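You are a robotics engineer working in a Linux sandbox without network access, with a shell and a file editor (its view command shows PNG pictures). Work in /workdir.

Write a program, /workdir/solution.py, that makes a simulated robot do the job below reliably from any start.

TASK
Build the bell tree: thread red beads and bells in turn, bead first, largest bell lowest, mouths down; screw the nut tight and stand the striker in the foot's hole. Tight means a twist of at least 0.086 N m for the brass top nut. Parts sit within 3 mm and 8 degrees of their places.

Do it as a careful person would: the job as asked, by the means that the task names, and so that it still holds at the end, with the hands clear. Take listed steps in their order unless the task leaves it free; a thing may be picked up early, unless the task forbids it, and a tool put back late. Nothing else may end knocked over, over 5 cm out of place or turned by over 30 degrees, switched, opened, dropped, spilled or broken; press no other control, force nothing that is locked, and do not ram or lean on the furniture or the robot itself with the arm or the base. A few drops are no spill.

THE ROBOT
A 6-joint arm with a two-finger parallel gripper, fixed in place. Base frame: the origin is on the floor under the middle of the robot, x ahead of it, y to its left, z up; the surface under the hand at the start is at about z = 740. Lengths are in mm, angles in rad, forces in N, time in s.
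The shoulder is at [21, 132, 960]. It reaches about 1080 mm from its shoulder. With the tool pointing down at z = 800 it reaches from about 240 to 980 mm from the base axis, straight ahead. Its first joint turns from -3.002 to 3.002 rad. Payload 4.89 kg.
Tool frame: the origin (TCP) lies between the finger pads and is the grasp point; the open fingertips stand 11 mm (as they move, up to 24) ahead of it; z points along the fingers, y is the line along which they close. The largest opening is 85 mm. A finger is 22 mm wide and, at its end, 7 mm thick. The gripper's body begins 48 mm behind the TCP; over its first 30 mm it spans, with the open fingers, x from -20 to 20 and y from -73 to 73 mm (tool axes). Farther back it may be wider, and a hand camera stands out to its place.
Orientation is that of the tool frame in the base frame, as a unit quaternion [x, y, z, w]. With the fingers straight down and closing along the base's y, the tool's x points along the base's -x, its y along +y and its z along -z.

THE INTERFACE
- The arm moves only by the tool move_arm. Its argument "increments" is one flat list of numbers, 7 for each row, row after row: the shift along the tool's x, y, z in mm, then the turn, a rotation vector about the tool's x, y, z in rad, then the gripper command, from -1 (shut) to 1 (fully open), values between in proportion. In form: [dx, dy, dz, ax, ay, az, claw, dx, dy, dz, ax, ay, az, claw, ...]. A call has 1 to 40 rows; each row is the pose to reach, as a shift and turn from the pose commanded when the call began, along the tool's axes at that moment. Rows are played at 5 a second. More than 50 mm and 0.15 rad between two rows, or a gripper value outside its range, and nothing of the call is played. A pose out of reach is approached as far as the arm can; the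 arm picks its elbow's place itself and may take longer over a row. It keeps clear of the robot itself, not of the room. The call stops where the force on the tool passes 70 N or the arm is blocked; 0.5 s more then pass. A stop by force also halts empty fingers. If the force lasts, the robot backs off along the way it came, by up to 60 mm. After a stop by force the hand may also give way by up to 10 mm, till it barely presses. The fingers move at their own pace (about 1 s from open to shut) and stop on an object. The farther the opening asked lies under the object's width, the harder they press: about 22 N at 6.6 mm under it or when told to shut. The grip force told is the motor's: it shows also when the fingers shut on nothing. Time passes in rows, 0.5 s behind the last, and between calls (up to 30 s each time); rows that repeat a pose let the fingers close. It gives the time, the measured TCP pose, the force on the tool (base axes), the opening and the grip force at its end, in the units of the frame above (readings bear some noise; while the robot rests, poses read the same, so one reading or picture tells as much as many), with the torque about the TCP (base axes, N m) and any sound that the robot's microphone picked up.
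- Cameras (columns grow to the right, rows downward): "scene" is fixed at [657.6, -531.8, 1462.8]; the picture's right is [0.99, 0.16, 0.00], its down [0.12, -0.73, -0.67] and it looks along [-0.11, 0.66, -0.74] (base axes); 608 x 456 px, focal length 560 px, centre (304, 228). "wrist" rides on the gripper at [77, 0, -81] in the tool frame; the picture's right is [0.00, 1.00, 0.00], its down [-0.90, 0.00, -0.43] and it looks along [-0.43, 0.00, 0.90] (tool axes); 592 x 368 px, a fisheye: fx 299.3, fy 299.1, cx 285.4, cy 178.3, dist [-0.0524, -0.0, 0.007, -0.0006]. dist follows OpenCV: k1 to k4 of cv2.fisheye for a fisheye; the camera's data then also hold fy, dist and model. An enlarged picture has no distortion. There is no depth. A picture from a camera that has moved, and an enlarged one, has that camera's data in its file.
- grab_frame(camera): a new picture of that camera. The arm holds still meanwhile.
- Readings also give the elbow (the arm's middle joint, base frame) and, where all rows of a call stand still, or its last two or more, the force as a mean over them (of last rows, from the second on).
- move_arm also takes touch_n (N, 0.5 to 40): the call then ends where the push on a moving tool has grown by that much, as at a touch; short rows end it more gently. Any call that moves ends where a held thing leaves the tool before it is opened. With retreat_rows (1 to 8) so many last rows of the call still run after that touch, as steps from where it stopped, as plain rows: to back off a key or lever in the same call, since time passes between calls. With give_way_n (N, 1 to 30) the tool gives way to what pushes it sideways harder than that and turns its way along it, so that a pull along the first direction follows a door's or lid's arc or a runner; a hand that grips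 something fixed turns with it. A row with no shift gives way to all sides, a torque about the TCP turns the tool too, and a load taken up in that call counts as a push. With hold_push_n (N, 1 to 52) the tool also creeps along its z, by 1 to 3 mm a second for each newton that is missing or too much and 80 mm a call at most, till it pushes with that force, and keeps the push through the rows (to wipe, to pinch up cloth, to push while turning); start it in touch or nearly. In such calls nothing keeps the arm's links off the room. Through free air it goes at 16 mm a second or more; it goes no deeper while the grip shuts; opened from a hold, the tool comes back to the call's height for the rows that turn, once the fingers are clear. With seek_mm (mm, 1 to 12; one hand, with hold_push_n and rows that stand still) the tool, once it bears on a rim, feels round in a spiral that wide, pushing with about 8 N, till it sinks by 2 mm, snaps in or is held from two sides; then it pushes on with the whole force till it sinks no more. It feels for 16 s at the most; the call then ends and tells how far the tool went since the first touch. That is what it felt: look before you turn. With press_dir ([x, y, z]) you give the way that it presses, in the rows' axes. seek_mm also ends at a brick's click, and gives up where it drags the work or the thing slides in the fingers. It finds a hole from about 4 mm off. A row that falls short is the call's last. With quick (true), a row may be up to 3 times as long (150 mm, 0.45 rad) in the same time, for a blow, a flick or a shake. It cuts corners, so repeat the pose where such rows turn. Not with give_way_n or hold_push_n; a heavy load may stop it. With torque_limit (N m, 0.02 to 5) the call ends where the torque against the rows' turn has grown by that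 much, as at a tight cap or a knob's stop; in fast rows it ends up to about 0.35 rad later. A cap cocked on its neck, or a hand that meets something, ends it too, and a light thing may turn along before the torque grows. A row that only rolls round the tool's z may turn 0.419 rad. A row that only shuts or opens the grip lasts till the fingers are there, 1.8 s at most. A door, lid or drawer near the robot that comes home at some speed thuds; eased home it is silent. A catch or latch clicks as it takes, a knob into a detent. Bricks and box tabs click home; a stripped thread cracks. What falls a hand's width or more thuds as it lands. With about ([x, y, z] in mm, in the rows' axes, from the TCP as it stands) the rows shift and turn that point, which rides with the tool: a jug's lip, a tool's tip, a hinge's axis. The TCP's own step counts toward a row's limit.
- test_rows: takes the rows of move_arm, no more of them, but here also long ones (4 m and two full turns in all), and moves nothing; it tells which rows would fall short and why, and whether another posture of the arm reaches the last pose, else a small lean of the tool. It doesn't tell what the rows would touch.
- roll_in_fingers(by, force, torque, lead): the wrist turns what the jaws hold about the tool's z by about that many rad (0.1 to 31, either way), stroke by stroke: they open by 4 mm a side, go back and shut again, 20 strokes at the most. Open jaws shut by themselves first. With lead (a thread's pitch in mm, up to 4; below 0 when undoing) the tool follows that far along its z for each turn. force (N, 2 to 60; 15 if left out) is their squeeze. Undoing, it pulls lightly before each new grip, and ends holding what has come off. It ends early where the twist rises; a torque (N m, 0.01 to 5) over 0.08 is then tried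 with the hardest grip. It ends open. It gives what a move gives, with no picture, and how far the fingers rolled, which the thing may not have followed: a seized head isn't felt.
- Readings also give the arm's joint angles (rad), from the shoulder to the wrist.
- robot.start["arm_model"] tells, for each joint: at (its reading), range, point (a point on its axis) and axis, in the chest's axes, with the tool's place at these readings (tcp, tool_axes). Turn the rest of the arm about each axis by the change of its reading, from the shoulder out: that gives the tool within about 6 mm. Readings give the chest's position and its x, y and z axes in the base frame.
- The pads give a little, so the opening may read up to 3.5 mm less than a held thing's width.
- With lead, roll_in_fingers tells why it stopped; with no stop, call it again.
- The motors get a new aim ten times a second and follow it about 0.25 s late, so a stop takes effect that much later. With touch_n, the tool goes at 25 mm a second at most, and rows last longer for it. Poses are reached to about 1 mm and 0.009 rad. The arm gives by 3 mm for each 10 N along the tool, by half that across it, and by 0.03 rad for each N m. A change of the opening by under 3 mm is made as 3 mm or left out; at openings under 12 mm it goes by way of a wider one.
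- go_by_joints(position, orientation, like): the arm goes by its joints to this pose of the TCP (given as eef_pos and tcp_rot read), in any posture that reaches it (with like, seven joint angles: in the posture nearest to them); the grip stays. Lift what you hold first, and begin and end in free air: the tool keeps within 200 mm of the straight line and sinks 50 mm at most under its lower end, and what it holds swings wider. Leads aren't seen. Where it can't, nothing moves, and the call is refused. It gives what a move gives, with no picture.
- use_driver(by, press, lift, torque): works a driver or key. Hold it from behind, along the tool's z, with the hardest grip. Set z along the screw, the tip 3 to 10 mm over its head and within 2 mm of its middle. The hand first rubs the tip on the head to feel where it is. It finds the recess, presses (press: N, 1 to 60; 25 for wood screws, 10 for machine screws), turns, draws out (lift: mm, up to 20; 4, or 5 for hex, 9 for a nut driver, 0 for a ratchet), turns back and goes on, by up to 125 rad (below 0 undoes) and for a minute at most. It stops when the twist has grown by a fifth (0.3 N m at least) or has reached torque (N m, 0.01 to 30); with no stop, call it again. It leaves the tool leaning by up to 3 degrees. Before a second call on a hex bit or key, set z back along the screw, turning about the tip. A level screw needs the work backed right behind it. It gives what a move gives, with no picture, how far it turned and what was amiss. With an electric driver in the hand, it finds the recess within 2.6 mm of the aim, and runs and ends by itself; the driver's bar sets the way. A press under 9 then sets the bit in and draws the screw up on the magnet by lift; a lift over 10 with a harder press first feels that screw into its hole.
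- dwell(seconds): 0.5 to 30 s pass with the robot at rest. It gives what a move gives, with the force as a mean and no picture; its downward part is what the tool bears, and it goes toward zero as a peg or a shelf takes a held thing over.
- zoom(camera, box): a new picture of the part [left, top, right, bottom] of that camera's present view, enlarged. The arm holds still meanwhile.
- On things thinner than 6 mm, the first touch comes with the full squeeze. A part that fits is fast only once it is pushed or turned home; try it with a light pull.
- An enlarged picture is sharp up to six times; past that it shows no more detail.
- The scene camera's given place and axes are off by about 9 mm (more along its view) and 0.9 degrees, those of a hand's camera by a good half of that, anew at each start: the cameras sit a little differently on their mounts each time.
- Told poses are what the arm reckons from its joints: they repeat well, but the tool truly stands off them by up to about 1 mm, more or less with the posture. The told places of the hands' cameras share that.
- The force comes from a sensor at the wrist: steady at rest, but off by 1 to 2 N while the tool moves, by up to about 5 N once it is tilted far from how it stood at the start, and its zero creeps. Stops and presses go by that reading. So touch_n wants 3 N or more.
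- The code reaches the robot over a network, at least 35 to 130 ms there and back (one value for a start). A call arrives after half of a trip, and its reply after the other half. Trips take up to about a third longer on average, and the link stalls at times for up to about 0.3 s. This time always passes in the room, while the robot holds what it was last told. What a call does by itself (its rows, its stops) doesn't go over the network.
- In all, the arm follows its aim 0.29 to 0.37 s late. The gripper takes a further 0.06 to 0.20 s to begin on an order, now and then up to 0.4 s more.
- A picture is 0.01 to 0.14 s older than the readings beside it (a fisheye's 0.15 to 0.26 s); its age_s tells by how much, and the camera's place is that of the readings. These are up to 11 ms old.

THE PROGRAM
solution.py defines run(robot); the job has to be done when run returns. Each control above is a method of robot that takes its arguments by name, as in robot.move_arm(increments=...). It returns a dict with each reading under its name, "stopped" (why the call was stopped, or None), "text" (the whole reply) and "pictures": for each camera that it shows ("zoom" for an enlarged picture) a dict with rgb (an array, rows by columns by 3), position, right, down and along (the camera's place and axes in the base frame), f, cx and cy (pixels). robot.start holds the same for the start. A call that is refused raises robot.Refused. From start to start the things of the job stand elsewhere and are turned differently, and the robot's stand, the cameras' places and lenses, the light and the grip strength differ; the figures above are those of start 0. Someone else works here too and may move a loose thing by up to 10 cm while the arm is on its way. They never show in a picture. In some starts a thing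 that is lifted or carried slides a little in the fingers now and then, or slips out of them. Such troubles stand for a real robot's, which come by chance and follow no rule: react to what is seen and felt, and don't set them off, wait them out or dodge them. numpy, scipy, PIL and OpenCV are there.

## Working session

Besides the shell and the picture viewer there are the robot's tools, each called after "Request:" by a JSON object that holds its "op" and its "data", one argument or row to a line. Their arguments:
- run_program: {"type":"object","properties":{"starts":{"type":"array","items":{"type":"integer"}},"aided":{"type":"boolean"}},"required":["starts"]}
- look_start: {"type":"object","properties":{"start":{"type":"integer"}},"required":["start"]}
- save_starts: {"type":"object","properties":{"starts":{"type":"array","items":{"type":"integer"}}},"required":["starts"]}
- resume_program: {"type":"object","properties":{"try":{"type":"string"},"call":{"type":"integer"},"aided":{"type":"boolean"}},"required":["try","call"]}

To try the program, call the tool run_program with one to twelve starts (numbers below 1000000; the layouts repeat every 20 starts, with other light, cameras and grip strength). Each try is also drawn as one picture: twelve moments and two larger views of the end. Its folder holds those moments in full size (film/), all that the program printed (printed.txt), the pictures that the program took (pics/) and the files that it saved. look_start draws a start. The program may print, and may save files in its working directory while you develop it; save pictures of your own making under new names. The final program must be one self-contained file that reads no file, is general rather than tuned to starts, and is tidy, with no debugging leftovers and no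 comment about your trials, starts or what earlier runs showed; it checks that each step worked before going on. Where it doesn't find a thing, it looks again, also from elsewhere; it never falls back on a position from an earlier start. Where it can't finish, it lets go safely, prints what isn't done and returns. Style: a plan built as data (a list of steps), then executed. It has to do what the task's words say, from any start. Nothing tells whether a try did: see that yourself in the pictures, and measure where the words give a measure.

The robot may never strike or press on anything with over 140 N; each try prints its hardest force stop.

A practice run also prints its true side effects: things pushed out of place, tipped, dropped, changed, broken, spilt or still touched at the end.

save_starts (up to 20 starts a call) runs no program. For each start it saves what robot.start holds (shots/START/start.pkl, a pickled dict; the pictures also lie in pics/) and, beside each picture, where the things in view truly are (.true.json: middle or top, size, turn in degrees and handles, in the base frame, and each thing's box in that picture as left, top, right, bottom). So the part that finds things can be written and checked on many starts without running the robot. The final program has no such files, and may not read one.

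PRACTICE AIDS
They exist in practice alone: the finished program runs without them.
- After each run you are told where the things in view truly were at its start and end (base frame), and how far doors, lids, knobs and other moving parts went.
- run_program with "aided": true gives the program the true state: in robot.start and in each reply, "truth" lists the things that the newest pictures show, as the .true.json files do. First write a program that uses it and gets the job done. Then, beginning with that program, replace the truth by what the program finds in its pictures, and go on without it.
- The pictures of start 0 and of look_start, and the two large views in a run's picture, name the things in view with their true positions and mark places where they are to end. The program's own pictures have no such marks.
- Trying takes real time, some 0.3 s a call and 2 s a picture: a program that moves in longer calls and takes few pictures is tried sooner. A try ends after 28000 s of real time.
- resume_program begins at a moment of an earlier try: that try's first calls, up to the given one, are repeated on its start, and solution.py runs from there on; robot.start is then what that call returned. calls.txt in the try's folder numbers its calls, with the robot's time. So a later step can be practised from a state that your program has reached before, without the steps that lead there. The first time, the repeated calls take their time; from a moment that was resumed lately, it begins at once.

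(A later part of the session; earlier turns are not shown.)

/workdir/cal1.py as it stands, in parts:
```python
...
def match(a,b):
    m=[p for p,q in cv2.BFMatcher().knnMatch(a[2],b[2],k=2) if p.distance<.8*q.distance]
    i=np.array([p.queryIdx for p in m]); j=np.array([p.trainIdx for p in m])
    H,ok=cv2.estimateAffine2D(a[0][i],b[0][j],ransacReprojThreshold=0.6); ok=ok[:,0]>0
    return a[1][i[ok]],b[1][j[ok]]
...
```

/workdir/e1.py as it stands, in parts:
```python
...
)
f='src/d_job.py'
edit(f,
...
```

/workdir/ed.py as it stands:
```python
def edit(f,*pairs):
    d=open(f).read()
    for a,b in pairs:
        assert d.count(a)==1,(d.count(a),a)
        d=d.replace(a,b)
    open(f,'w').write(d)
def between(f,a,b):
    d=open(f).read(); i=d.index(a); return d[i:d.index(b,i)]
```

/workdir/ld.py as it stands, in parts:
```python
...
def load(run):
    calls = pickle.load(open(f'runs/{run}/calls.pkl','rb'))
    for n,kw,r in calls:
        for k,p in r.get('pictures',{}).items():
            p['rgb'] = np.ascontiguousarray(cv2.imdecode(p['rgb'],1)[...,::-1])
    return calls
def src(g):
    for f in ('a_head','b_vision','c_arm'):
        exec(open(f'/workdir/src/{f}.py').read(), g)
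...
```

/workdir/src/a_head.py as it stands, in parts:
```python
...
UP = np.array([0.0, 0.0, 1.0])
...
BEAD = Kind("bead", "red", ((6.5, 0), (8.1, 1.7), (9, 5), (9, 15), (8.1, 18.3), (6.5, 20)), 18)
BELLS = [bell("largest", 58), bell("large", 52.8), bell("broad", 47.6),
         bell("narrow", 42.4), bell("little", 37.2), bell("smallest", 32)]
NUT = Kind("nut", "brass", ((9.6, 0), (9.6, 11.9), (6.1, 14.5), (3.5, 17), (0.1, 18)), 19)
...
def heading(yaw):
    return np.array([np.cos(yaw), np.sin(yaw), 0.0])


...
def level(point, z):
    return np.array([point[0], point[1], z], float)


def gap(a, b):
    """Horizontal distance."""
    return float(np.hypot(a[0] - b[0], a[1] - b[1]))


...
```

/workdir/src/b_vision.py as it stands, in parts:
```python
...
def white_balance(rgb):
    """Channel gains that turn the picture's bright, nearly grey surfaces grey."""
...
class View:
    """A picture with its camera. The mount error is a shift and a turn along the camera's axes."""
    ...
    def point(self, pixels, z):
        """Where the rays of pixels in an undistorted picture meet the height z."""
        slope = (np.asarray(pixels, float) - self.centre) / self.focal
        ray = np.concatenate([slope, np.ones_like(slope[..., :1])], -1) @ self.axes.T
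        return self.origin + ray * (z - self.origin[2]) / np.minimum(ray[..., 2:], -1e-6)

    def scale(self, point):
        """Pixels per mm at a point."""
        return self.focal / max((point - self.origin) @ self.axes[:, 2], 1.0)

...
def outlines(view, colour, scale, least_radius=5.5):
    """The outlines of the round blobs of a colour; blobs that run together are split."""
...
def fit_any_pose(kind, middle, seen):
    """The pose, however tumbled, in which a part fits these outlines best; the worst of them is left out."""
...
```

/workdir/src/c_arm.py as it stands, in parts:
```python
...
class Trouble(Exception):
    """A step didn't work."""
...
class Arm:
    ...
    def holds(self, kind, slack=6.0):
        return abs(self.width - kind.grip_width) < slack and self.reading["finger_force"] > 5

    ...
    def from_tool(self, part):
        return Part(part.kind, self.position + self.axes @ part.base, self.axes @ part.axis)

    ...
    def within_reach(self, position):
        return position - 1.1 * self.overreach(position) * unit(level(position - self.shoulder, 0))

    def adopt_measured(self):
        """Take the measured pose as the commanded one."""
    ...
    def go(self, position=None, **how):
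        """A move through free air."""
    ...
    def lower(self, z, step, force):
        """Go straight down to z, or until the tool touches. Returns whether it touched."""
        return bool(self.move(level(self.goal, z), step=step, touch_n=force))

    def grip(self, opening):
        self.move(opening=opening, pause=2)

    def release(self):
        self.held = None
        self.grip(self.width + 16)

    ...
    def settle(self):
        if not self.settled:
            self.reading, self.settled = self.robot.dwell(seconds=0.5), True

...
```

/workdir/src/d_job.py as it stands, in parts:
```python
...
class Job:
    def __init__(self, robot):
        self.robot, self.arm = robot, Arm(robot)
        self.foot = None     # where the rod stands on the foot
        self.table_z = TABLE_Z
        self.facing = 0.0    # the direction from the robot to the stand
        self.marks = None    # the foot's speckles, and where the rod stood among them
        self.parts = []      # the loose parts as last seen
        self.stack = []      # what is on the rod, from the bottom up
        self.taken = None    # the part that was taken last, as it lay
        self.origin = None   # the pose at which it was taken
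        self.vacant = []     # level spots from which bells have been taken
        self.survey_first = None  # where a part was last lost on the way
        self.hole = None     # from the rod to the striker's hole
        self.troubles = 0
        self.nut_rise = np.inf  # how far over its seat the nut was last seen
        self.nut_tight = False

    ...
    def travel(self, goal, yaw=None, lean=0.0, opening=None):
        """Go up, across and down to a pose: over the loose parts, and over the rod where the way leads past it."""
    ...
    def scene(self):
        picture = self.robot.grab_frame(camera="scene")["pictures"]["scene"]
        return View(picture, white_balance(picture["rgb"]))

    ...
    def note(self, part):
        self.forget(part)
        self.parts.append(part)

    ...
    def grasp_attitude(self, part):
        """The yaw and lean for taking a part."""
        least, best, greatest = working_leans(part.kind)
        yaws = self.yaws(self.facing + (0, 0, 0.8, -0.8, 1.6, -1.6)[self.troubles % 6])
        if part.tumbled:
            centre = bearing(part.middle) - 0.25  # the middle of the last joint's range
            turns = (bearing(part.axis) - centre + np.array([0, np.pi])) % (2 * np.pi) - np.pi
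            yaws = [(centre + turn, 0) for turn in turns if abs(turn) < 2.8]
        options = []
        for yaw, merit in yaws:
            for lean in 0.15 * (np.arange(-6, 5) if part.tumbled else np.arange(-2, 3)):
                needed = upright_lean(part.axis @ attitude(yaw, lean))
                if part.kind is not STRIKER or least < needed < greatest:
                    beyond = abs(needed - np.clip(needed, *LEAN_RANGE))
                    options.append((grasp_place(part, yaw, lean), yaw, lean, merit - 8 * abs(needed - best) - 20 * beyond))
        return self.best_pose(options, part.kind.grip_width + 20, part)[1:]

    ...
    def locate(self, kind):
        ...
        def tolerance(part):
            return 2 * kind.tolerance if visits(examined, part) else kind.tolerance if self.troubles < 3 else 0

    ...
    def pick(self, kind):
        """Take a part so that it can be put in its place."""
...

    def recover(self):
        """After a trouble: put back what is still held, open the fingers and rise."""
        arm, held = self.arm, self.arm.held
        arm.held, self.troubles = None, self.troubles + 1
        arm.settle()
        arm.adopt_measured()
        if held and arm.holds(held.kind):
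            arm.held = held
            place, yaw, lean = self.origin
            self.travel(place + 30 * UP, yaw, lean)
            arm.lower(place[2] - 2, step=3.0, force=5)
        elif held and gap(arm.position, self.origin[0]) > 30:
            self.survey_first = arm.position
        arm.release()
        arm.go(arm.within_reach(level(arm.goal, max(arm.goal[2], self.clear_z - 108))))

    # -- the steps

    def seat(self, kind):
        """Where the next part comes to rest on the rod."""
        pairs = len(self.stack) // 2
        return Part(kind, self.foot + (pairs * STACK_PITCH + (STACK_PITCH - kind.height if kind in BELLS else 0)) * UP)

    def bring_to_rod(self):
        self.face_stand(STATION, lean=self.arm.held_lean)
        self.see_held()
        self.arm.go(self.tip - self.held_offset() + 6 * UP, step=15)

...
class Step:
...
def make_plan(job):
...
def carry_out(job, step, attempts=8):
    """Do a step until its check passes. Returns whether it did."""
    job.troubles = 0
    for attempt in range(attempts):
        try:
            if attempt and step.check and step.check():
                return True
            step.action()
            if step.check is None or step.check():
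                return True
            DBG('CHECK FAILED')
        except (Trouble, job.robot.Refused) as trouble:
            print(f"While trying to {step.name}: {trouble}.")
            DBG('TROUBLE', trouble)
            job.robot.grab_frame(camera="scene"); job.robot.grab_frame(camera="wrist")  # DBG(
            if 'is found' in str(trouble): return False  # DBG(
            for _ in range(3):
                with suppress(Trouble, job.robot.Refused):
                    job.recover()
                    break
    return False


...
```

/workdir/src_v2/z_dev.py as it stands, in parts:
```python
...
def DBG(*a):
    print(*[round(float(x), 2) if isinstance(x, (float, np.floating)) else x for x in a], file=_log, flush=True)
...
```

```bash
cd /workdir && cat > e2.py <<'E'
from ed import *
f='src/d_job.py'
edit(f,
(between(f,'    def recover(','    # -- the steps'),
'''    def recover(self, on_the_spot):
        """After a trouble: put back what is still held, or set it down on the spot; open the fingers and rise."""
        arm, held = self.arm, self.arm.held
        arm.held = None
        arm.settle()
        arm.adopt_measured()
        if held and arm.holds(held.kind):
            arm.held = held
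            place, yaw, lean = self.origin
            if not on_the_spot:
                self.travel(place + 30 * UP, yaw, lean)
            arm.lower(self.table_z, step=3.0, force=5)
            self.note(arm.from_tool(held) if on_the_spot else self.taken)
        elif held and gap(arm.position, self.origin[0]) > 30:
            self.survey_first = arm.position
        arm.release()
        arm.go(arm.within_reach(level(arm.goal, max(arm.goal[2], self.clear_z - 108))))

'''),
('''    job.troubles = 0
    for attempt in range(attempts):
        try:
''','''    for attempt in range(attempts):
        job.attempt = attempt
        try:
'''),
('''            for _ in range(3):
                with suppress(Trouble, job.robot.Refused):
                    job.recover()
''','''            for on_the_spot in (False, False, True):
                with suppress(Trouble, job.robot.Refused):
                    job.recover(on_the_spot)
'''),
("        self.troubles = 0\n","        self.attempt = 0     # how often the present step has been tried before\n"),
("[self.troubles % 6]","[self.attempt % 6]"),
("if self.troubles < 3 else 0","if self.attempt < 3 else 0"),
)
E
python3 e2.py
python3 - <<'E'
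import pickle,numpy as np
np.set_printoptions(precision=0,suppress=True)
for k in range(20):
    s=pickle.load(open(f'/workdir/shots/{k}/start.pkl','rb'))
    import json,glob
    t=json.load(open(glob.glob(f'/workdir/shots/{k}/pics/*scene.true.json')[0]))
    t=t if isinstance(t,list) else t.get('things',t)
    print(k,s['eef_pos'],[(x['name'],x['centre'][:2],x['size'][:2],x['yaw']) for x in t if 'board' in x['name'] or 'stand' in x['name']])
E
```

```text
0 [432.5, 249.6, 990.1] [('bell tree stand', [744.0, 72.0], [132.0, 132.0], -94.0), ('bell board', [708.0, 255.0], [190.0, 270.0], -90.0)]
1 [453.6, -361.3, 1009.9] [('bell tree stand', [571.0, 8.0], [132.0, 132.0], -97.0), ('bead board', [598.0, -190.0], [200.0, 220.0], -90.0)]
2 [402.9, 247.5, 1061.3] [('bell tree stand', [734.0, -42.0], [132.0, 132.0], -97.0)]
3 [609.5, 171.8, 1070.2] [('bell tree stand', [676.0, -2.0], [132.0, 132.0], -90.0), ('bell board', [731.0, 201.0], [190.0, 270.0], -95.0)]
4 [446.8, 389.8, 1090.7] [('bell tree stand', [636.0, 113.0], [132.0, 132.0], -84.0), ('bell board', [591.0, 304.0], [190.0, 270.0], -94.0)]
5 [428.0, 308.4, 997.8] [('bell tree stand', [420.0, 654.0], [132.0, 132.0], -36.0), ('bead board', [557.0, 501.0], [200.0, 220.0], -45.0)]
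6 [498.8, -318.7, 1078.0] [('bell tree stand', [704.0, 58.0], [132.0, 132.0], -85.0), ('bead board', [692.0, -144.0], [200.0, 220.0], -89.0)]
7 [521.8, 232.9, 988.4] [('bell tree stand', [615.0, -39.0], [132.0, 132.0], -79.0), ('bell board', [598.0, 156.0], [190.0, 270.0], -93.0)]
8 [591.9, -171.2, 1009.9] [('bell tree stand', [596.0, 9.0], [132.0, 132.0], -92.0), ('bead board', [598.0, -190.0], [200.0, 220.0], -90.0)]
9 [502.8, -90.8, 999.6] [('bell tree stand', [763.0, 4.0], [132.0, 132.0], -83.0), ('bead board', [743.0, -202.0], [200.0, 220.0], -86.0)]
10 [621.2, -128.1, 1011.6] [('bell tree stand', [633.0, -38.0], [132.0, 132.0], -89.0), ('bead board', [602.0, -243.0], [200.0, 220.0], -96.0)]
11 [594.4, -247.2, 1016.3] [('bell tree stand', [574.0, 14.0], [132.0, 132.0], -79.0), ('bead board', [595.0, -203.0], [200.0, 220.0], -90.0)]
12 [324.5, -392.5, 1077.2] [('bell tree stand', [745.0, -43.0], [132.0, 132.0], -85.0)]
13 [349.1, 330.8, 1076.5] [('bell tree stand', [650.0, 65.0], [132.0, 132.0], -91.0)]
14 [601.7, -223.7, 1092.2] [('bell tree stand', [691.0, 97.0], [132.0, 132.0], -87.0), ('bead board', [692.0, -103.0], [200.0, 220.0], -92.0)]
15 [560.5, -1.7, 1066.8] [('bell tree stand', [760.0, 11.0], [132.0, 132.0], -83.0), ('bead board', [740.0, -209.0], [200.0, 220.0], -90.0)]
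16 [401.0, -351.4, 1077.3] [('bell tree stand', [688.0, 14.0], [132.0, 132.0], -94.0)]
17 [587.7, -61.8, 1074.7] [('bell tree stand', [694.0, 122.0], [132.0, 132.0], -91.0), ('bead board', [701.0, -94.0], [200.0, 220.0], -95.0)]
18 [446.0, 238.2, 998.0] [('bell tree stand', [694.0, 20.0], [132.0, 132.0], -83.0), ('bell board', [708.0, 205.0], [190.0, 270.0], -90.0)]
19 [435.2, 288.7, 1029.4] [('bell tree stand', [579.0, 62.0], [132.0, 132.0], -81.0), ('bell board', [608.0, 255.0], [190.0, 270.0], -90.0)]
```

```bash
cd /workdir && cat > src/y_scen.py <<'E'


# ---- development scenarios
_BOARDS = {432.5: (708, 255, -90), 609.5: (731, 201, -95), 446.8: (591, 304, -94), 521.8: (598, 156, -93), 446.0: (708, 205, -90), 435.2: (608, 255, -90)}
_SCEN = {
    432.5: ['lay', 'edge', None, 'table', 'lay', 'lay'],
    609.5: [None, 'edge', 'lay', 'lay', 'drop', 'drop'],
    446.8: ['lay', 'foot', 'foot', 'edge', 'lay', 'lay'],
    521.8: ['drop', 'flip', 'drop', 'foot', 'flip', 'lay'],
    446.0: [None, 'lay', 'drop', 'flip', None, 'drop'],
    435.2: ['drop', 'drop', 'lay', 'drop', 'drop', 'lay'],
}
def _inject(job, how, rng):
    arm = job.arm; kind = arm.held.kind
    DBG('INJECT', how, kind.name)
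    ahead, left = heading(job.facing), heading(job.facing + np.pi / 2)
    hang = arm.held.base[2]
    if how == 'edge':
        x, y, a = _BOARDS[job.robot.start['eef_pos'][0]]
        out = heading(np.radians(a - 90)); side = heading(np.radians(a))
        p = np.array([x, y, 0]) + out * (135 + rng.uniform(4, 12)) + side * rng.uniform(-20, 20)
        job.travel(level(p, 758 + hang + 6), job.facing)
    elif how == 'table':
        job.travel(level(job.foot - 200 * ahead, 740 + hang + 6), job.facing)
    elif how == 'foot':
        job.travel(level(job.foot + 58 * heading(job.facing + rng.uniform(0.5, 2.5)), 766 + hang + 130), job.facing + 1.57)
    elif how in ('lay', 'flip'):
        p = level(job.foot - 215 * ahead + rng.uniform(-60, 60) * left, 740)
        yaw = job.facing + rng.choice([-1, 1]) * rng.uniform(1.2, 1.9)
        job.travel(p + 220 * UP, yaw)
        arm.go(lean=-1.3 if how == 'lay' else -2.3)
        if how == 'lay': arm.go(p + 55 * UP)
    else:
        s = rng.uniform(0.2, 0.75)
        job.travel(level(arm.goal + s * (job.foot - arm.goal), job.clear_z - 30), job.facing)
    held = arm.held
    arm.held = None; arm.grip(arm.width + 16)
    if how in ('lay', 'flip'):
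        arm.go(level(arm.goal, 960)); arm.go(lean=0.0)
    arm.held = held
    job.parts = [p for p in job.parts if p.kind is not BEAD]
    raise Trouble('injected slip')
_pick = Job.pick
def _pick2(self, kind):
    _pick(self, kind)
    if self.todo:
        how, self.todo = self.todo, None
        _inject(self, how, self.rng)
Job.pick = _pick2
def _nut(self):
    self.pick(NUT); self.bring_to_rod(); self.recover(False)
def run(robot):
    job = Job(robot); job.rng = np.random.default_rng(int(robot.start['eef_pos'][0]))
    plan = make_plan(job)
    plan = plan[:5] + [Step('take the nut', partial(_nut, job))] + plan[-1:]
    for step, how in zip(plan, [None] + _SCEN[robot.start['eef_pos'][0]]):
        DBG('=====', step.name); job.todo = how
        if not carry_out(job, step, 4):
            print('FAILED', step.name, how); DBG('FAILED')
            if 'bell' in step.name: job.stack.append(job.seat(BELLS[0])); break
E
cat > mk.sh <<'E'
#!/bin/bash
cd /workdir; cat src/a_head.py src/b_vision.py src/c_arm.py src/d_job.py $1 src/z_dev.py > solution.py; python3 -m py_compile solution.py
E
./mk.sh src/y_scen.py
# offline check of the new fit on start 13 pictures
cat > tmp.py <<'E'
from ld import *
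import time
src(globals())
c=load('012_start13')
gains=white_balance(c[0][2]['pictures']['wrist']['rgb'])
me=np.array(eval([l for l in open('runs/012_start13/dbg.txt') if l.startswith('calib')][0].split(']')[0][6:]+']'))
mid=np.array([739,161,763.]); seen=[]
for i in (201,205,208,225):
    v=View(c[i][2]['pictures']['zoom'],gains,me)
    f=sorted([(gap(v.point(o.middle,763),mid),o) for o in outlines(v,'brass',v.scale(mid))],key=lambda p:p[0])
    seen.append(f[0][1])
for k in BELLS[:3]:
    t=time.time();p=fit_any_pose(k,mid,seen); print(k.name,p.middle,p.axis,np.degrees(np.arccos(p.axis[2])),p.bottom,p.misfit,time.time()-t)
E
python3 tmp.py
```

```text
largest bell [740.57 160.32 749.12] [ 0.1  -0.56  0.82] 34.411619069108625 724.2532417604563 0.8538217186663207 3.1236283779144287
large bell [737.84 161.41 761.57] [-0.   -0.47  0.88] 28.154072572100056 740.1041338118629 0.29571604211739205 2.0807323455810547
broad bell [737.74 165.65 758.87] [ 0.11 -0.03 -0.99] 173.54517087008094 748.2542888741546 1.1920917807729443 2.529247999191284
```

Request:
{"op": "run_program", "data": {
  "starts": [0,3,4,7,18,19],
  "aided": true
}}

```text
start 0: the program ran to its end; ended at 665 s after 575 calls; force stops 0; side effects: none; picture: runs/017_start0/film.png
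truly, at the start (base frame, mm): bell tree stand middle [744.0, 72.0, 838.0], turned -94.0 degrees; red spacer bead middle [698.0, -75.0, 768.0], turned -90.0 degrees; largest chime bell middle [708.0, 300.0, 768.0], turned -90.0 degrees; red spacer bead middle [698.0, -140.0, 768.0], turned -90.0 degrees; large chime bell middle [796.0, 210.0, 768.0], turned -90.0 degrees; red spacer bead middle [698.0, -205.0, 768.0], turned -90.0 degrees; broad chime bell middle [620.0, 210.0, 768.0], turned -90.0 degrees; red spacer bead middle [633.0, -75.0, 768.0], turned -90.0 degrees; narrow chime bell middle [796.0, 300.0, 768.0], turned -90.0 degrees; red spacer bead middle [633.0, -140.0, 768.0], turned -90.0 degrees; little chime bell middle [620.0, 300.0, 768.0], turned -90.0 degrees; red spacer bead middle [633.0, -205.0, 768.0], turned -90.0 degrees; smallest chime bell middle [708.0, 210.0, 768.0], turned -90.0 degrees; wooden striker middle [766.0, -185.0, 791.0], turned -90.0 degrees; brass top nut middle [766.0, -95.0, 767.0], turned -90.0 degrees; bell board middle [708.0, 255.0, 749.0], turned -90.0 degrees
truly, at the end (base frame, mm): bell tree stand middle [744.0, 72.0, 838.0], turned -94.0 degrees; largest chime bell middle [745.0, 72.0, 783.0], turned -85.0 degrees; red spacer bead middle [698.0, -140.0, 768.0], turned -90.0 degrees; large chime bell middle [745.0, 72.0, 810.0], turned -97.0 degrees; red spacer bead middle [698.0, -205.0, 768.0], turned -90.0 degrees; broad chime bell middle [621.0, 214.0, 768.0], turned -91.0 degrees; narrow chime bell middle [798.0, 302.0, 768.0], turned -91.0 degrees; red spacer bead middle [633.0, -140.0, 768.0], turned -90.0 degrees; little chime bell middle [622.0, 304.0, 768.0], turned -91.0 degrees; red spacer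 bead middle [633.0, -205.0, 768.0], turned -90.0 degrees; wooden striker middle [560.0, 162.0, 747.0], turned 56.0 degrees; brass top nut middle [523.0, 84.0, 749.0], turned -7.0 degrees; bell board middle [709.0, 258.0, 749.0], turned -91.0 degrees; bead board middle [698.0, -140.0, 752.0], turned -90.0 degrees
While trying to thread the bead: injected slip.
While trying to thread the largest bell: injected slip.
While trying to thread the large bell: injected slip.
While trying to take the nut: injected slip.
While trying to stand the striker in the foot's hole: injected slip.
While trying to stand the striker in the foot's hole: the fingers met something.
While trying to stand the striker in the foot's hole: the fingers met something.
While trying to stand the striker in the foot's hole: the fingers met something.
FAILED stand the striker in the foot's hole lay

start 3: the program ran to its end; ended at 484 s after 414 calls; force stops 0; side effects: none; picture: runs/017_start3/film.png
truly, at the start (base frame, mm): bell tree stand middle [676.0, -2.0, 838.0], turned -90.0 degrees; red spacer bead middle [698.0, -125.0, 768.0], turned -90.0 degrees; largest chime bell middle [735.0, 246.0, 768.0], turned -95.0 degrees; red spacer bead middle [698.0, -190.0, 768.0], turned -90.0 degrees; large chime bell middle [814.0, 148.0, 768.0], turned -95.0 degrees; red spacer bead middle [698.0, -255.0, 768.0], turned -90.0 degrees; broad chime bell middle [639.0, 164.0, 768.0], turned -95.0 degrees; red spacer bead middle [633.0, -125.0, 768.0], turned -90.0 degrees; narrow chime bell middle [823.0, 238.0, 768.0], turned -95.0 degrees; red spacer bead middle [633.0, -190.0, 768.0], turned -90.0 degrees; little chime bell middle [648.0, 254.0, 768.0], turned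 -95.0 degrees; red spacer bead middle [633.0, -255.0, 768.0], turned -90.0 degrees; smallest chime bell middle [727.0, 156.0, 768.0], turned -95.0 degrees; wooden striker middle [766.0, -235.0, 791.0], turned -90.0 degrees; brass top nut middle [766.0, -145.0, 767.0], turned -90.0 degrees; bell board middle [731.0, 201.0, 749.0], turned -95.0 degrees
truly, at the end (base frame, mm): bell tree stand middle [676.0, -2.0, 838.0], turned -90.0 degrees; largest chime bell middle [677.0, -2.0, 783.0], turned -90.0 degrees; red spacer bead middle [698.0, -190.0, 768.0], turned -90.0 degrees; large chime bell middle [676.0, -2.0, 797.0], turned 177.0 degrees; red spacer bead middle [698.0, -255.0, 768.0], turned -90.0 degrees; broad chime bell middle [639.0, 164.0, 768.0], turned -95.0 degrees; red spacer bead middle [392.0, -80.0, 749.0], turned 58.0 degrees; narrow chime bell middle [823.0, 238.0, 768.0], turned -95.0 degrees; red spacer bead middle [633.0, -190.0, 768.0], turned -90.0 degrees; little chime bell middle [648.0, 254.0, 768.0], turned -95.0 degrees; red spacer bead middle [633.0, -255.0, 768.0], turned -90.0 degrees; smallest chime bell middle [727.0, 156.0, 768.0], turned -95.0 degrees; wooden striker middle [766.0, -235.0, 791.0], turned -90.0 degrees; brass top nut middle [766.0, -145.0, 767.0], turned -90.0 degrees; bead board middle [698.0, -190.0, 752.0], turned -90.0 degrees
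truly, parts that move: large keepsake box lid turns from 0 (shut) to 102 (open) degrees: 102 at the start, 102 to 102 on the way, 102 at the end
While trying to thread the largest bell: injected slip.
While trying to thread the bead: injected slip.
While trying to thread the bead: a pose was out of reach.
While trying to thread the bead: a pose was out of reach.
While trying to thread the bead: a pose was out of reach.
FAILED thread the bead lay
While trying to thread the large bell: the large bell slipped out of the fingers.
While trying to thread the large bell: no large bell is found.
FAILED thread the large bell lay

start 4: the program ran to its end; ended at 655 s after 560 calls; force stops 1, the hardest at 252 N; side effects: pressed on green bench with the arm or base; picture: runs/017_start4/film.png
truly, at the start (base frame, mm): bell tree stand middle [636.0, 113.0, 838.0], turned -84.0 degrees; red spacer bead middle [603.0, -33.0, 768.0], turned -95.0 degrees; largest chime bell middle [593.0, 349.0, 768.0], turned -94.0 degrees; red spacer bead middle [597.0, -98.0, 768.0], turned -95.0 degrees; large chime bell middle [676.0, 254.0, 768.0], turned -94.0 degrees; red spacer bead middle [592.0, -162.0, 768.0], turned -95.0 degrees; broad chime bell middle [500.0, 264.0, 768.0], turned -94.0 degrees; red spacer bead middle [538.0, -27.0, 768.0], turned -95.0 degrees; narrow chime bell middle [681.0, 343.0, 768.0], turned -94.0 degrees; red spacer bead middle [532.0, -92.0, 768.0], turned -95.0 degrees; little chime bell middle [505.0, 354.0, 768.0], turned -94.0 degrees; red spacer bead middle [527.0, -157.0, 768.0], turned -95.0 degrees; smallest chime bell middle [588.0, 259.0, 768.0], turned -94.0 degrees; wooden striker middle [661.0, -148.0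, 791.0], turned -95.0 degrees; brass top nut middle [669.0, -58.0, 767.0], turned -95.0 degrees; bell board middle [591.0, 304.0, 749.0], turned -94.0 degrees
truly, at the end (base frame, mm): bell tree stand middle [636.0, 113.0, 838.0], turned -84.0 degrees; largest chime bell middle [636.0, 113.0, 783.0], turned 7.0 degrees; red spacer bead middle [597.0, -98.0, 768.0], turned -95.0 degrees; large chime bell middle [636.0, 112.0, 810.0], turned -74.0 degrees; red spacer bead middle [592.0, -162.0, 768.0], turned -95.0 degrees; broad chime bell middle [500.0, 264.0, 768.0], turned -94.0 degrees; narrow chime bell middle [681.0, 343.0, 768.0], turned -94.0 degrees; red spacer bead middle [532.0, -92.0, 768.0], turned -95.0 degrees; little chime bell middle [505.0, 354.0, 768.0], turned -94.0 degrees; red spacer bead middle [527.0, -157.0, 768.0], turned -95.0 degrees; smallest chime bell middle [588.0, 259.0, 768.0], turned -94.0 degrees; wooden striker middle [641.0, 65.0, 794.0], turned -9.0 degrees; brass top nut middle [421.0, 67.0, 749.0], turned -13.0 degrees; bead board middle [597.0, -98.0, 752.0], turned -95.0 degrees; bell board middle [591.0, 304.0, 749.0], turned -94.0 degrees
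While trying to thread the bead: injected slip.
While trying to thread the largest bell: injected slip.
While trying to thread the bead: injected slip.
While trying to thread the large bell: injected slip.
While trying to take the nut: a move was stopped in row 1: the force on the tool passed its limit at 252 N (the readings are from after the stop); the commanded pose is now the measured one.
While trying to take the nut: a pose was out of reach.
While trying to stand the striker in the foot's hole: injected slip.

start 7: the program ran to its end; ended at 571 s after 486 calls; force stops 0; side effects: none; picture: runs/017_start7/film.png
truly, at the start (base frame, mm): bell tree stand middle [615.0, -39.0, 838.0], turned -79.0 degrees; red spacer bead middle [607.0, -183.0, 768.0], turned -95.0 degrees; largest chime bell middle [601.0, 201.0, 768.0], turned -93.0 degrees; red spacer bead middle [601.0, -247.0, 768.0], turned -95.0 degrees; large chime bell middle [684.0, 107.0, 768.0], turned -93.0 degrees; red spacer bead middle [594.0, -312.0, 768.0], turned -95.0 degrees; broad chime bell middle [508.0, 116.0, 768.0], turned -93.0 degrees; red spacer bead middle [542.0, -177.0, 768.0], turned -95.0 degrees; narrow chime bell middle [688.0, 197.0, 768.0], turned -93.0 degrees; red spacer bead middle [536.0, -241.0, 768.0], turned -95.0 degrees; little chime bell middle [513.0, 206.0, 768.0], turned -93.0 degrees; red spacer bead middle [530.0, -306.0, 768.0], turned -95.0 degrees; smallest chime bell middle [596.0, 111.0, 768.0], turned -93.0 degrees; wooden striker middle [664.0, -299.0, 791.0], turned -95.0 degrees; brass top nut middle [673.0, -209.0, 767.0], turned -95.0 degrees; bell board middle [598.0, 156.0, 749.0], turned -93.0 degrees
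truly, at the end (base frame, mm): bell tree stand middle [615.0, -39.0, 838.0], turned -79.0 degrees; red spacer bead middle [609.0, -88.0, 776.0], turned -98.0 degrees; largest chime bell middle [639.0, 168.0, 768.0], turned 4.0 degrees; red spacer bead middle [601.0, -247.0, 768.0], turned -95.0 degrees; large chime bell middle [684.0, 107.0, 768.0], turned -93.0 degrees; red spacer bead middle [594.0, -312.0, 768.0], turned -95.0 degrees; broad chime bell middle [508.0, 116.0, 768.0], turned -93.0 degrees; red spacer bead middle [615.0, -39.0, 776.0], turned -89.0 degrees; narrow chime bell middle [688.0, 197.0, 768.0], turned -93.0 degrees; red spacer bead middle [536.0, -241.0, 768.0], turned -95.0 degrees; little chime bell middle [513.0, 206.0, 768.0], turned -93.0 degrees; red spacer bead middle [530.0, -306.0, 768.0], turned -95.0 degrees; smallest chime bell middle [591.0, 111.0, 768.0], turned -92.0 degrees; wooden striker middle [664.0, -299.0, 791.0], turned -95.0 degrees; brass top nut middle [673.0, -209.0, 767.0], turned -95.0 degrees; bell board middle [598.0, 156.0, 749.0], turned -93.0 degrees
While trying to thread the bead: injected slip.
While trying to thread the largest bell: injected slip.
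While trying to thread the largest bell: the fingers met something.
While trying to thread the largest bell: the fingers met something.
While trying to thread the largest bell: the largest bell doesn't stay upright.
FAILED thread the largest bell flip

start 18: the program ran to its end; ended at 356 s after 293 calls; force stops 0; side effects: none; picture: runs/017_start18/film.png
truly, at the start (base frame, mm): bell tree stand middle [694.0, 20.0, 838.0], turned -83.0 degrees; red spacer bead middle [698.0, -125.0, 768.0], turned -90.0 degrees; largest chime bell middle [708.0, 250.0, 768.0], turned -90.0 degrees; red spacer bead middle [698.0, -190.0, 768.0], turned -90.0 degrees; large chime bell middle [796.0, 160.0, 768.0], turned -90.0 degrees; red spacer bead middle [698.0, -255.0, 768.0], turned -90.0 degrees; broad chime bell middle [620.0, 160.0, 768.0], turned -90.0 degrees; red spacer bead middle [633.0, -125.0, 768.0], turned -90.0 degrees; narrow chime bell middle [796.0, 250.0, 768.0], turned -90.0 degrees; red spacer bead middle [633.0, -190.0, 768.0], turned -90.0 degrees; little chime bell middle [620.0, 250.0, 768.0], turned -90.0 degrees; red spacer bead middle [633.0, -255.0, 768.0], turned -90.0 degrees; smallest chime bell middle [708.0, 160.0, 768.0], turned -90.0 degrees; wooden striker middle [766.0, -235.0, 791.0], turned -90.0 degrees; brass top nut middle [766.0, -145.0, 767.0], turned -90.0 degrees; bell board middle [708.0, 205.0, 749.0], turned -90.0 degrees
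truly, at the end (base frame, mm): bell tree stand middle [694.0, 20.0, 838.0], turned -83.0 degrees; red spacer bead middle [698.0, -125.0, 768.0], turned -90.0 degrees; largest chime bell middle [681.0, 203.0, 768.0], turned -147.0 degrees; red spacer bead middle [698.0, -190.0, 768.0], turned -90.0 degrees; large chime bell middle [796.0, 160.0, 768.0], turned -90.0 degrees; red spacer bead middle [698.0, -255.0, 768.0], turned -90.0 degrees; broad chime bell middle [620.0, 160.0, 768.0], turned -90.0 degrees; red spacer bead middle [694.0, 20.0, 776.0], turned -94.0 degrees; narrow chime bell middle [796.0, 250.0, 768.0], turned -90.0 degrees; red spacer bead middle [633.0, -190.0, 768.0], turned -90.0 degrees; little chime bell middle [620.0, 250.0, 768.0], turned -90.0 degrees; red spacer bead middle [633.0, -255.0, 768.0], turned -90.0 degrees; smallest chime bell middle [708.0, 160.0, 768.0], turned -90.0 degrees; wooden striker middle [766.0, -235.0, 791.0], turned -90.0 degrees; brass top nut middle [766.0, -145.0, 767.0], turned -90.0 degrees; bead board middle [698.0, -190.0, 752.0], turned -90.0 degrees
While trying to thread the largest bell: injected slip.
While trying to thread the largest bell: no largest bell is found.
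FAILED thread the largest bell lay

start 19: the program ran to its end; ended at 946 s after 802 calls; force stops 0; side effects: none; picture: runs/017_start19/film.png
truly, at the start (base frame, mm): bell tree stand middle [579.0, 62.0, 838.0], turned -81.0 degrees; red spacer bead middle [598.0, -75.0, 768.0], turned -90.0 degrees; largest chime bell middle [608.0, 300.0, 768.0], turned -90.0 degrees; red spacer bead middle [598.0, -140.0, 768.0], turned -90.0 degrees; large chime bell middle [696.0, 210.0, 768.0], turned -90.0 degrees; red spacer bead middle [598.0, -205.0, 768.0], turned -90.0 degrees; broad chime bell middle [520.0, 210.0, 768.0], turned -90.0 degrees; red spacer bead middle [533.0, -75.0, 768.0], turned -90.0 degrees; narrow chime bell middle [696.0, 300.0, 768.0], turned -90.0 degrees; red spacer bead middle [533.0, -140.0, 768.0], turned -90.0 degrees; little chime bell middle [520.0, 300.0, 768.0], turned -90.0 degrees; red spacer bead middle [533.0, -205.0, 768.0], turned -90.0 degrees; smallest chime bell middle [608.0, 210.0, 768.0], turned -90.0 degrees; wooden striker middle [666.0, -185.0, 791.0], turned -90.0 degrees; brass top nut middle [666.0, -95.0, 767.0], turned -90.0 degrees; bell board middle [608.0, 255.0, 749.0], turned -90.0 degrees
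truly, at the end (base frame, mm): bell tree stand middle [579.0, 62.0, 838.0], turned -81.0 degrees; largest chime bell middle [579.0, 62.0, 783.0], turned -138.0 degrees; red spacer bead middle [598.0, -140.0, 768.0], turned -90.0 degrees; large chime bell middle [579.0, 62.0, 810.0], turned -113.0 degrees; red spacer bead middle [598.0, -205.0, 768.0], turned -90.0 degrees; broad chime bell middle [520.0, 210.0, 768.0], turned -90.0 degrees; narrow chime bell middle [697.0, 302.0, 768.0], turned -89.0 degrees; red spacer bead middle [533.0, -140.0, 768.0], turned -90.0 degrees; little chime bell middle [519.0, 300.0, 768.0], turned -90.0 degrees; red spacer bead middle [533.0, -205.0, 768.0], turned -90.0 degrees; smallest chime bell middle [608.0, 210.0, 768.0], turned -90.0 degrees; wooden striker middle [587.0, 12.0, 794.0], turned -37.0 degrees; brass top nut middle [829.0, -308.0, 749.0], turned -111.0 degrees; bead board middle [598.0, -140.0, 752.0], turned -90.0 degrees; bell board middle [608.0, 255.0, 749.0], turned -90.0 degrees
truly, parts that move: large keepsake box lid turns from 0 (shut) to 102 (open) degrees: 102 at the start, 102 to 102 on the way, 102 at the end
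While trying to thread the bead: injected slip.
While trying to thread the largest bell: injected slip.
While trying to thread the largest bell: the largest bell doesn't stay upright.
While trying to thread the largest bell: the largest bell slipped out of the fingers.
While trying to thread the bead: injected slip.
While trying to thread the large bell: injected slip.
While trying to take the nut: injected slip.
While trying to stand the striker in the foot's hole: injected slip.
```

```bash
cd /workdir && cat > an2.py <<'E'
import sys,re
for run in sys.argv[1:]:
    print('#####',run); on=False; last=''; prev=None
    for l in open(f'runs/{run}/dbg.txt').read().split('\n'):
        m=re.match(r'\s+#(\d+)',l)
        if m: last=m.group(1)
        if l.startswith('====='): on=False; step=l
        if l.startswith('INJECT') or (l.startswith('TROUBLE') and not on): on=True; print(step)
        if not on: continue
        if l.startswith('      #'):
            if '!!' not in l or 'roll_' in l: continue
            l=re.sub(r'; the commanded.*','',l.strip()).replace('the force on the tool changed by as much as was asked','touch')
            l=re.sub(r' Mz.*!!',' ',l)
        elif l.startswith('    TRUE held'):
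            continue
        elif l.startswith(('track','  look','  held','  width','seated?','survey','  ok fed','hole')): continue
        elif l.startswith('  pose'):
            l='  pose '+str([round(float(x),2) for x in re.findall(r'-?\d+\.?\d*(?:e-?\d+)?',l.replace('float64',''))])
            if l==prev: continue
            prev=l
        print(last,l.replace('array','').replace('np.float64','')[:150])
E
python3 an2.py 017_start4 017_start0 017_start3 017_start18
```

```text
##### 017_start4
===== thread the bead
58 INJECT lay bead
63     TRUE new red spacer bead [421.  96. 750.] tilt 180
65 TROUBLE injected slip
89 examined bead 4 (([421.53,  95.42, 748.73]), ([ 0.1 , -0.  , -0.99]), (738.1117316049642), 0.33930457810109527)
89   pose [0.0, 0.0, 6.0]
112 #112 move_ 139.2 [635.6, 112.3, 893.0] F [0.2, 0.0, 0.0]  heard: thud
112     TRUE new red spacer bead [635. 112. 776.] tilt 180
116   ok seated bead ((-0.2942618767744989), 0.2770270798204218)
===== thread the largest bell
135 INJECT foot largest bell
140 #140 move_ 170.7 [673.4, 155.1, 918.0] F [0.4, 0.0, 0.2]  heard: thud
140     TRUE new largest chime bell [673. 155. 776.] tilt 0
140 TROUBLE injected slip
153 not there largest bell 115
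162 not it large bell [675.87 252.62 757.88] 0.12
179 examined largest bell 4 (([673.27, 153.97, 775.26]), ([-0.01, -0.01,  1.  ]), (764.8810751494332), 0.1116793777303269)
202 #202 move_ 239.4 [635.3, 112.5, 892.6] F [-0.1, 0.1, 0.4]  heard: thud
202     TRUE new largest chime bell [636. 113. 783.] tilt 0
206   ok seated largest bell ((1.38729739109192), 0.44515867982525076)
===== thread the bead
225 INJECT foot bead
230     TRUE new red spacer bead [583. 138. 776.] tilt 0
230 TROUBLE injected slip
242   pose [0.0, 0.0, -5.41]
265     TRUE new red spacer bead [635. 113. 803.] tilt 0
269   ok seated bead ((-0.41620413165719583), 0.4162842288353164)
===== thread the large bell
282 INJECT edge large bell
286     TRUE new large chime bell [443. 319. 762.] tilt 31
286 TROUBLE injected slip
295   pose [0.0, 0.0, 6.0]
299 not there large bell 115
308 not it broad bell [500.21 263.69 757.88] 0.11
321 examined large bell 3 (([444.18, 317.97, 761.15]), ([-0.51,  0.04,  0.86]), (738.8690164837365), 0.052522915403261795)
321   pose [-0.26, 0.6, 6.0]
345     TRUE new large chime bell [636. 112. 810.] tilt 0
349   ok seated large bell ((1.9945024375477942), 0.5207670911517265)
===== take the nut
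362 INJECT lay nut
367 #367 move_ 428.9 [470.7, 15.6, 847.7] F [130.1, -38.3, -115.3]  stopped in row 3: the arm was blocked (forearm on something outside)
367     TRUE new brass top nut [420.  67. 749.] tilt 0
368 #368 move_ 429.6 [500.8, -5.8, 856.4] F [67.5, -14.8, -48.3]  stopped in row 1: the force on the tool passed its limit at 252 N (the readings are from
368 TROUBLE a move was stopped in row 1: the force on the tool passed its limit at 252 N (the readings are from after the stop); the commanded pose is now
371 #371 dwell 430.8 [509.0, -6.8, 859.0] F [0.0, -3.1, -0.9]  stopped: the arm was blocked (forearm on something outside)
372 #372 move_ 432.9 [526.8, -2.8, 891.4] F [0.0, -3.1, -0.8]  stopped in row 2: the arm was blocked (forearm on something outside)
373   pose [0.0, 0.0, 6.0]
374 TROUBLE a pose was out of reach
379   pose [0.8, 0.0, 6.0]
384 not there nut 115
399 examined nut 4 (([643.14,  65.99, 756.49]), ([-0.39,  0.49,  0.78]), (743.4755053200371), 6.099110033051536)
411 examined nut 4 (([642.32,  62.91, 764.33]), ([-0.4 , -0.07,  0.91]), (752.1987982830387), 2.0142583148460065)
433 examined nut 4 (([420.82,  65.67, 749.5 ]), ([-0.03,  0.01,  1.  ]), (740.228247900183), 0.16688745966027518)
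458 #458 move_ 529.1 [420.9, 66.4, 766.3] F [0.2, -0.4, 2.1]  stopped in row 12: touch
===== stand the striker in the foot's hole
488 INJECT lay striker
493     TRUE new wooden striker [420. 160. 747.] tilt 86
495 TROUBLE injected slip
505 striker None
508   pose [0.0, 0.3, 6.0]
512 not there striker 115
530 examined striker 4 (([420.03, 159.64, 746.07]), ([ 0.01, -0.99,  0.1 ]), (737.6266281268655), 0.2944638262663161)
530   pose [-1.74, -0.9, 6.0]
543   pose [1.5, 0.57, 6.0]
553 #553 move_ 645.6 [641.2, 50.1, 847.3] F [2.3, 0.4, 1.7]  stopped in row 9: touch
554     TRUE new wooden striker [641.  65. 794.] tilt 3
560 striker (([-1.51,  4.64,  0.  ]), 0.023621895349505376)
560 
##### 017_start0
===== thread the bead
58 INJECT lay bead
63     TRUE new red spacer bead [549.   6. 750.] tilt 180
65 TROUBLE injected slip
89 examined bead 4 (([550.13,   5.63, 749.82]), ([ 0.11,  0.03, -0.99]), (739.135105364767), 0.28651049314877614)
89   pose [0.0, 0.0, 6.0]
109 #109 move_ 131.5 [744.6, 71.8, 960.7] F [1.2, -0.2, -1.3]  stopped in row 6: touch
109   TOUCH at 2.8
113 #113 move_ 140.8 [744.9, 71.7, 893.9] F [-0.2, 0.4, 0.1]  heard: thud
113     TRUE new red spacer bead [745.  72. 776.] tilt 180
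117   ok seated bead ((2.3248597207234525), 0.22845646494995242)
===== thread the largest bell
136 INJECT edge largest bell
140     TRUE new largest chime bell [559. 265. 762.] tilt 27
140 TROUBLE injected slip
153 not there largest bell 115
162 not it large bell [797.1  209.62 757.88] 0.11
178 examined largest bell 4 (([560.59, 264.27, 761.28]), ([-0.43,  0.  ,  0.9 ]), (739.6666908566003), 0.13154132044651667)
178   pose [-0.09, 0.45, 6.0]
201     TRUE new largest chime bell [745.  71. 783.] tilt 0
205   ok seated largest bell ((2.8051046965621254), 0.9111259784018358)
===== thread the large bell
252 INJECT table large bell
258     TRUE new large chime bell [545.  52. 750.] tilt 0
258 TROUBLE injected slip
267   pose [0.0, 0.0, 6.0]
271 not there large bell 115
280 not it broad bell [621.22 209.69 757.88] 0.12
296 examined large bell 4 (([546.14,  50.93, 749.54]), ([ 0.03, -0.03,  1.  ]), (738.3829787775438), 0.12698008538109645)
319     TRUE new large chime bell [744.  72. 810.] tilt 0
323   ok seated large bell ((1.5771248516128935), 0.7901177576179569)
===== take the nut
336 INJECT lay nut
341     TRUE new brass top nut [522.  85. 749.] tilt 0
343 TROUBLE injected slip
351 not there nut 115
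366 examined nut 4 (([743.62,  20.66, 760.91]), ([-0.4 , -0.04,  0.91]), (748.78750185756), 1.9064954235459994)
381 examined nut 4 (([522.95,  84.19, 749.96]), ([-0.04,  0.02,  1.  ]), (740.5516110824128), 0.1311132278387148)
406 #406 move_ 482.3 [524.2, 84.1, 765.5] F [0.7, 0.3, 0.3]  stopped in row 12: touch
===== stand the striker in the foot's hole
425 INJECT lay striker
430     TRUE new wooden striker [560. 162. 747.] tilt 86
432 TROUBLE injected slip
442 striker None
445   pose [0.0, 0.3, 6.0]
449 not there striker 115
467 examined striker 4 (([561.9 , 160.53, 746.93]), ([ 0.8 , -0.6 ,  0.03]), (738.6935336690303), 0.4459465048080536)
467   pose [-0.73, -0.9, -4.42]
471   pose [-0.73, -0.9, -4.44]
474 not it striker [522.44 189.23 746.87] 1.3
487 examined striker 4 (([562.02, 160.75, 746.2 ]), ([ 0.8 , -0.6 ,  0.04]), (738.4264929232997), 0.3867620278001778)
487   pose [-0.74, -0.9, -3.03]
491   pose [-0.74, -0.9, -3.32]
498 #498 move_ 588.1 [600.8, 130.7, 773.2] F [2.2, -0.3, 0.1]  stopped in row 5: touch
498 TROUBLE the fingers met something
508 striker None
523 examined striker 4 (([562.13, 160.66, 745.56]), ([ 0.8 , -0.6 ,  0.05]), (738.0382838568422), 0.40265887975053816)
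523   pose [-0.74, -0.9, -2.71]
527   pose [-0.74, -0.9, -3.3]
534 #534 move_ 624.5 [600.0, 131.4, 772.9] F [1.1, 0.7, 0.6]  stopped in row 5: touch
534 TROUBLE the fingers met something
544 striker None
559 examined striker 4 (([561.99, 160.61, 746.01]), ([ 0.8 , -0.6 ,  0.05]), (738.3694290339558), 0.4128830734137099)
559   pose [-0.74, -0.9, -2.55]
563   pose [-0.74, -0.9, -2.91]
570 #570 move_ 660.9 [600.7, 131.4, 770.5] F [1.4, 0.6, 0.4]  stopped in row 5: touch
570 TROUBLE the fingers met something
574     TRUE new broad chime bell [621. 214. 768.] tilt 0
574     TRUE new narrow chime bell [798. 302. 768.] tilt 0
574     TRUE new little chime bell [622. 304. 768.] tilt 0
574     TRUE new smallest chime bell [709. 213. 768.] tilt 0
574     TRUE new bell board [709. 258. 749.] tilt 0
575 FAILED
575 
##### 017_start3
===== thread the largest bell
89 INJECT edge largest bell
93     TRUE new largest chime bell [585. 227. 763.] tilt 29
93 TROUBLE injected slip
102   pose [0.0, 0.0, 6.0]
106 not there largest bell 115
115 not it large bell [814.8  148.96 757.68] 0.13
131 examined largest bell 4 (([586.29, 228.14, 762.24]), ([-0.46,  0.05,  0.89]), (739.7795295336881), 0.4275143382683276)
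131   pose [-0.11, 0.45, 6.0]
155 #155 move_ 186.7 [677.1, -1.2, 893.1] F [0.0, 0.0, 0.5]  heard: thud
155     TRUE new largest chime bell [677.  -2. 783.] tilt 0
159   ok seated largest bell ((2.951776181993182), 0.6280225877363332)
===== thread the bead
178 INJECT lay bead
185     TRUE new red spacer bead [411. -50. 749.] tilt 90
186     TRUE new red spacer bead [392. -80. 749.] tilt 90
187 TROUBLE injected slip
211 examined bead 4 (([392.05, -79.47, 748.82]), ([ 0.85, -0.52, -0.02]), (739.7483551048886), 0.2141522067181141)
211   pose [-0.54, 0.6, 6.0]
212 TROUBLE a pose was out of reach
223 TROUBLE a pose was out of reach
244 examined bead 4 (([392.18, -79.6 , 748.78]), ([-0.85,  0.52,  0.04]), (739.6223664205163), 0.23231147687211656)
245 TROUBLE a pose was out of reach
250 FAILED
===== thread the large bell
264 INJECT lay large bell
268 #268 move_ 322.3 [464.9, -56.1, 960.7] F [0.3, -0.4, 0.0]  heard: thud stopped in row 3: the held thing left the tool
268     TRUE new large chime bell [535. -15. 750.] tilt 0
268 grip doubtful 0.0 13.0
269 TROUBLE the large bell slipped out of the fingers
277   pose [0.0, 0.0, 6.0]
281 not there large bell 115
290 not it broad bell [639.77 165.29 757.68] 0.13
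306 examined large bell 4 (([535.66, -14.42, 749.27]), ([0.03, 0.  , 1.  ]), (738.3486932374492), 0.13665569364265512)
329     TRUE new large chime bell [676.  -2. 797.] tilt 1
333 CHECK FAILED
336   pose [0.8, 0.0, 6.0]
340 not there large bell 115
350 not it broad bell [639.47 165.23 757.68] 0.11
412 TROUBLE no large bell is found
414 FAILED
414 
##### 017_start18
===== thread the largest bell
92 INJECT lay largest bell
97     TRUE new largest chime bell [481.  35. 751.] tilt 172
99 TROUBLE injected slip
108   pose [0.0, 0.0, 6.0]
112 not there largest bell 115
121 not it large bell [795.65 160.99 756.78] 0.11
132 not it largest bell [480.21  33.22 756.78] 0.87
145 examined largest bell 4 (([479.62,  33.15, 750.68]), ([-0.03, -0.03, -1.  ]), (740.4706317943685), 0.16689352840021296)
145   pose [-2.35, -0.9, 6.0]
158 setting upright 2.2
158   pose [-2.1, 0.65, 5.51]
163 #163 move_ 209.6 [708.8, 253.4, 803.3] F [-1.0, -2.0, 1.2]  stopped in row 4: touch
164     TRUE new largest chime bell [681. 203. 768.] tilt 180
164   pose [0.0, 0.0, 6.0]
168 not there largest bell 115
183 examined largest bell 4 (([680.05, 203.66, 768.27]), ([-0.  , -0.02, -1.  ]), (758.1418777009452), 0.174901411516257)
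183   pose [1.33, 0.6, 3.76]
187   pose [1.33, 0.6, 3.95]
193 not there largest bell 24
197   pose [1.33, 0.6, 3.76]
201   pose [1.33, 0.6, 3.94]
207 not there largest bell 24
211   pose [1.33, 0.6, 3.87]
215   pose [1.33, 0.6, 3.95]
221 not there largest bell 24
225   pose [0.0, 0.0, 6.0]
231 not it large bell [795.62 160.92 756.78] 0.1
291 TROUBLE no largest bell is found
293 FAILED
293 
```

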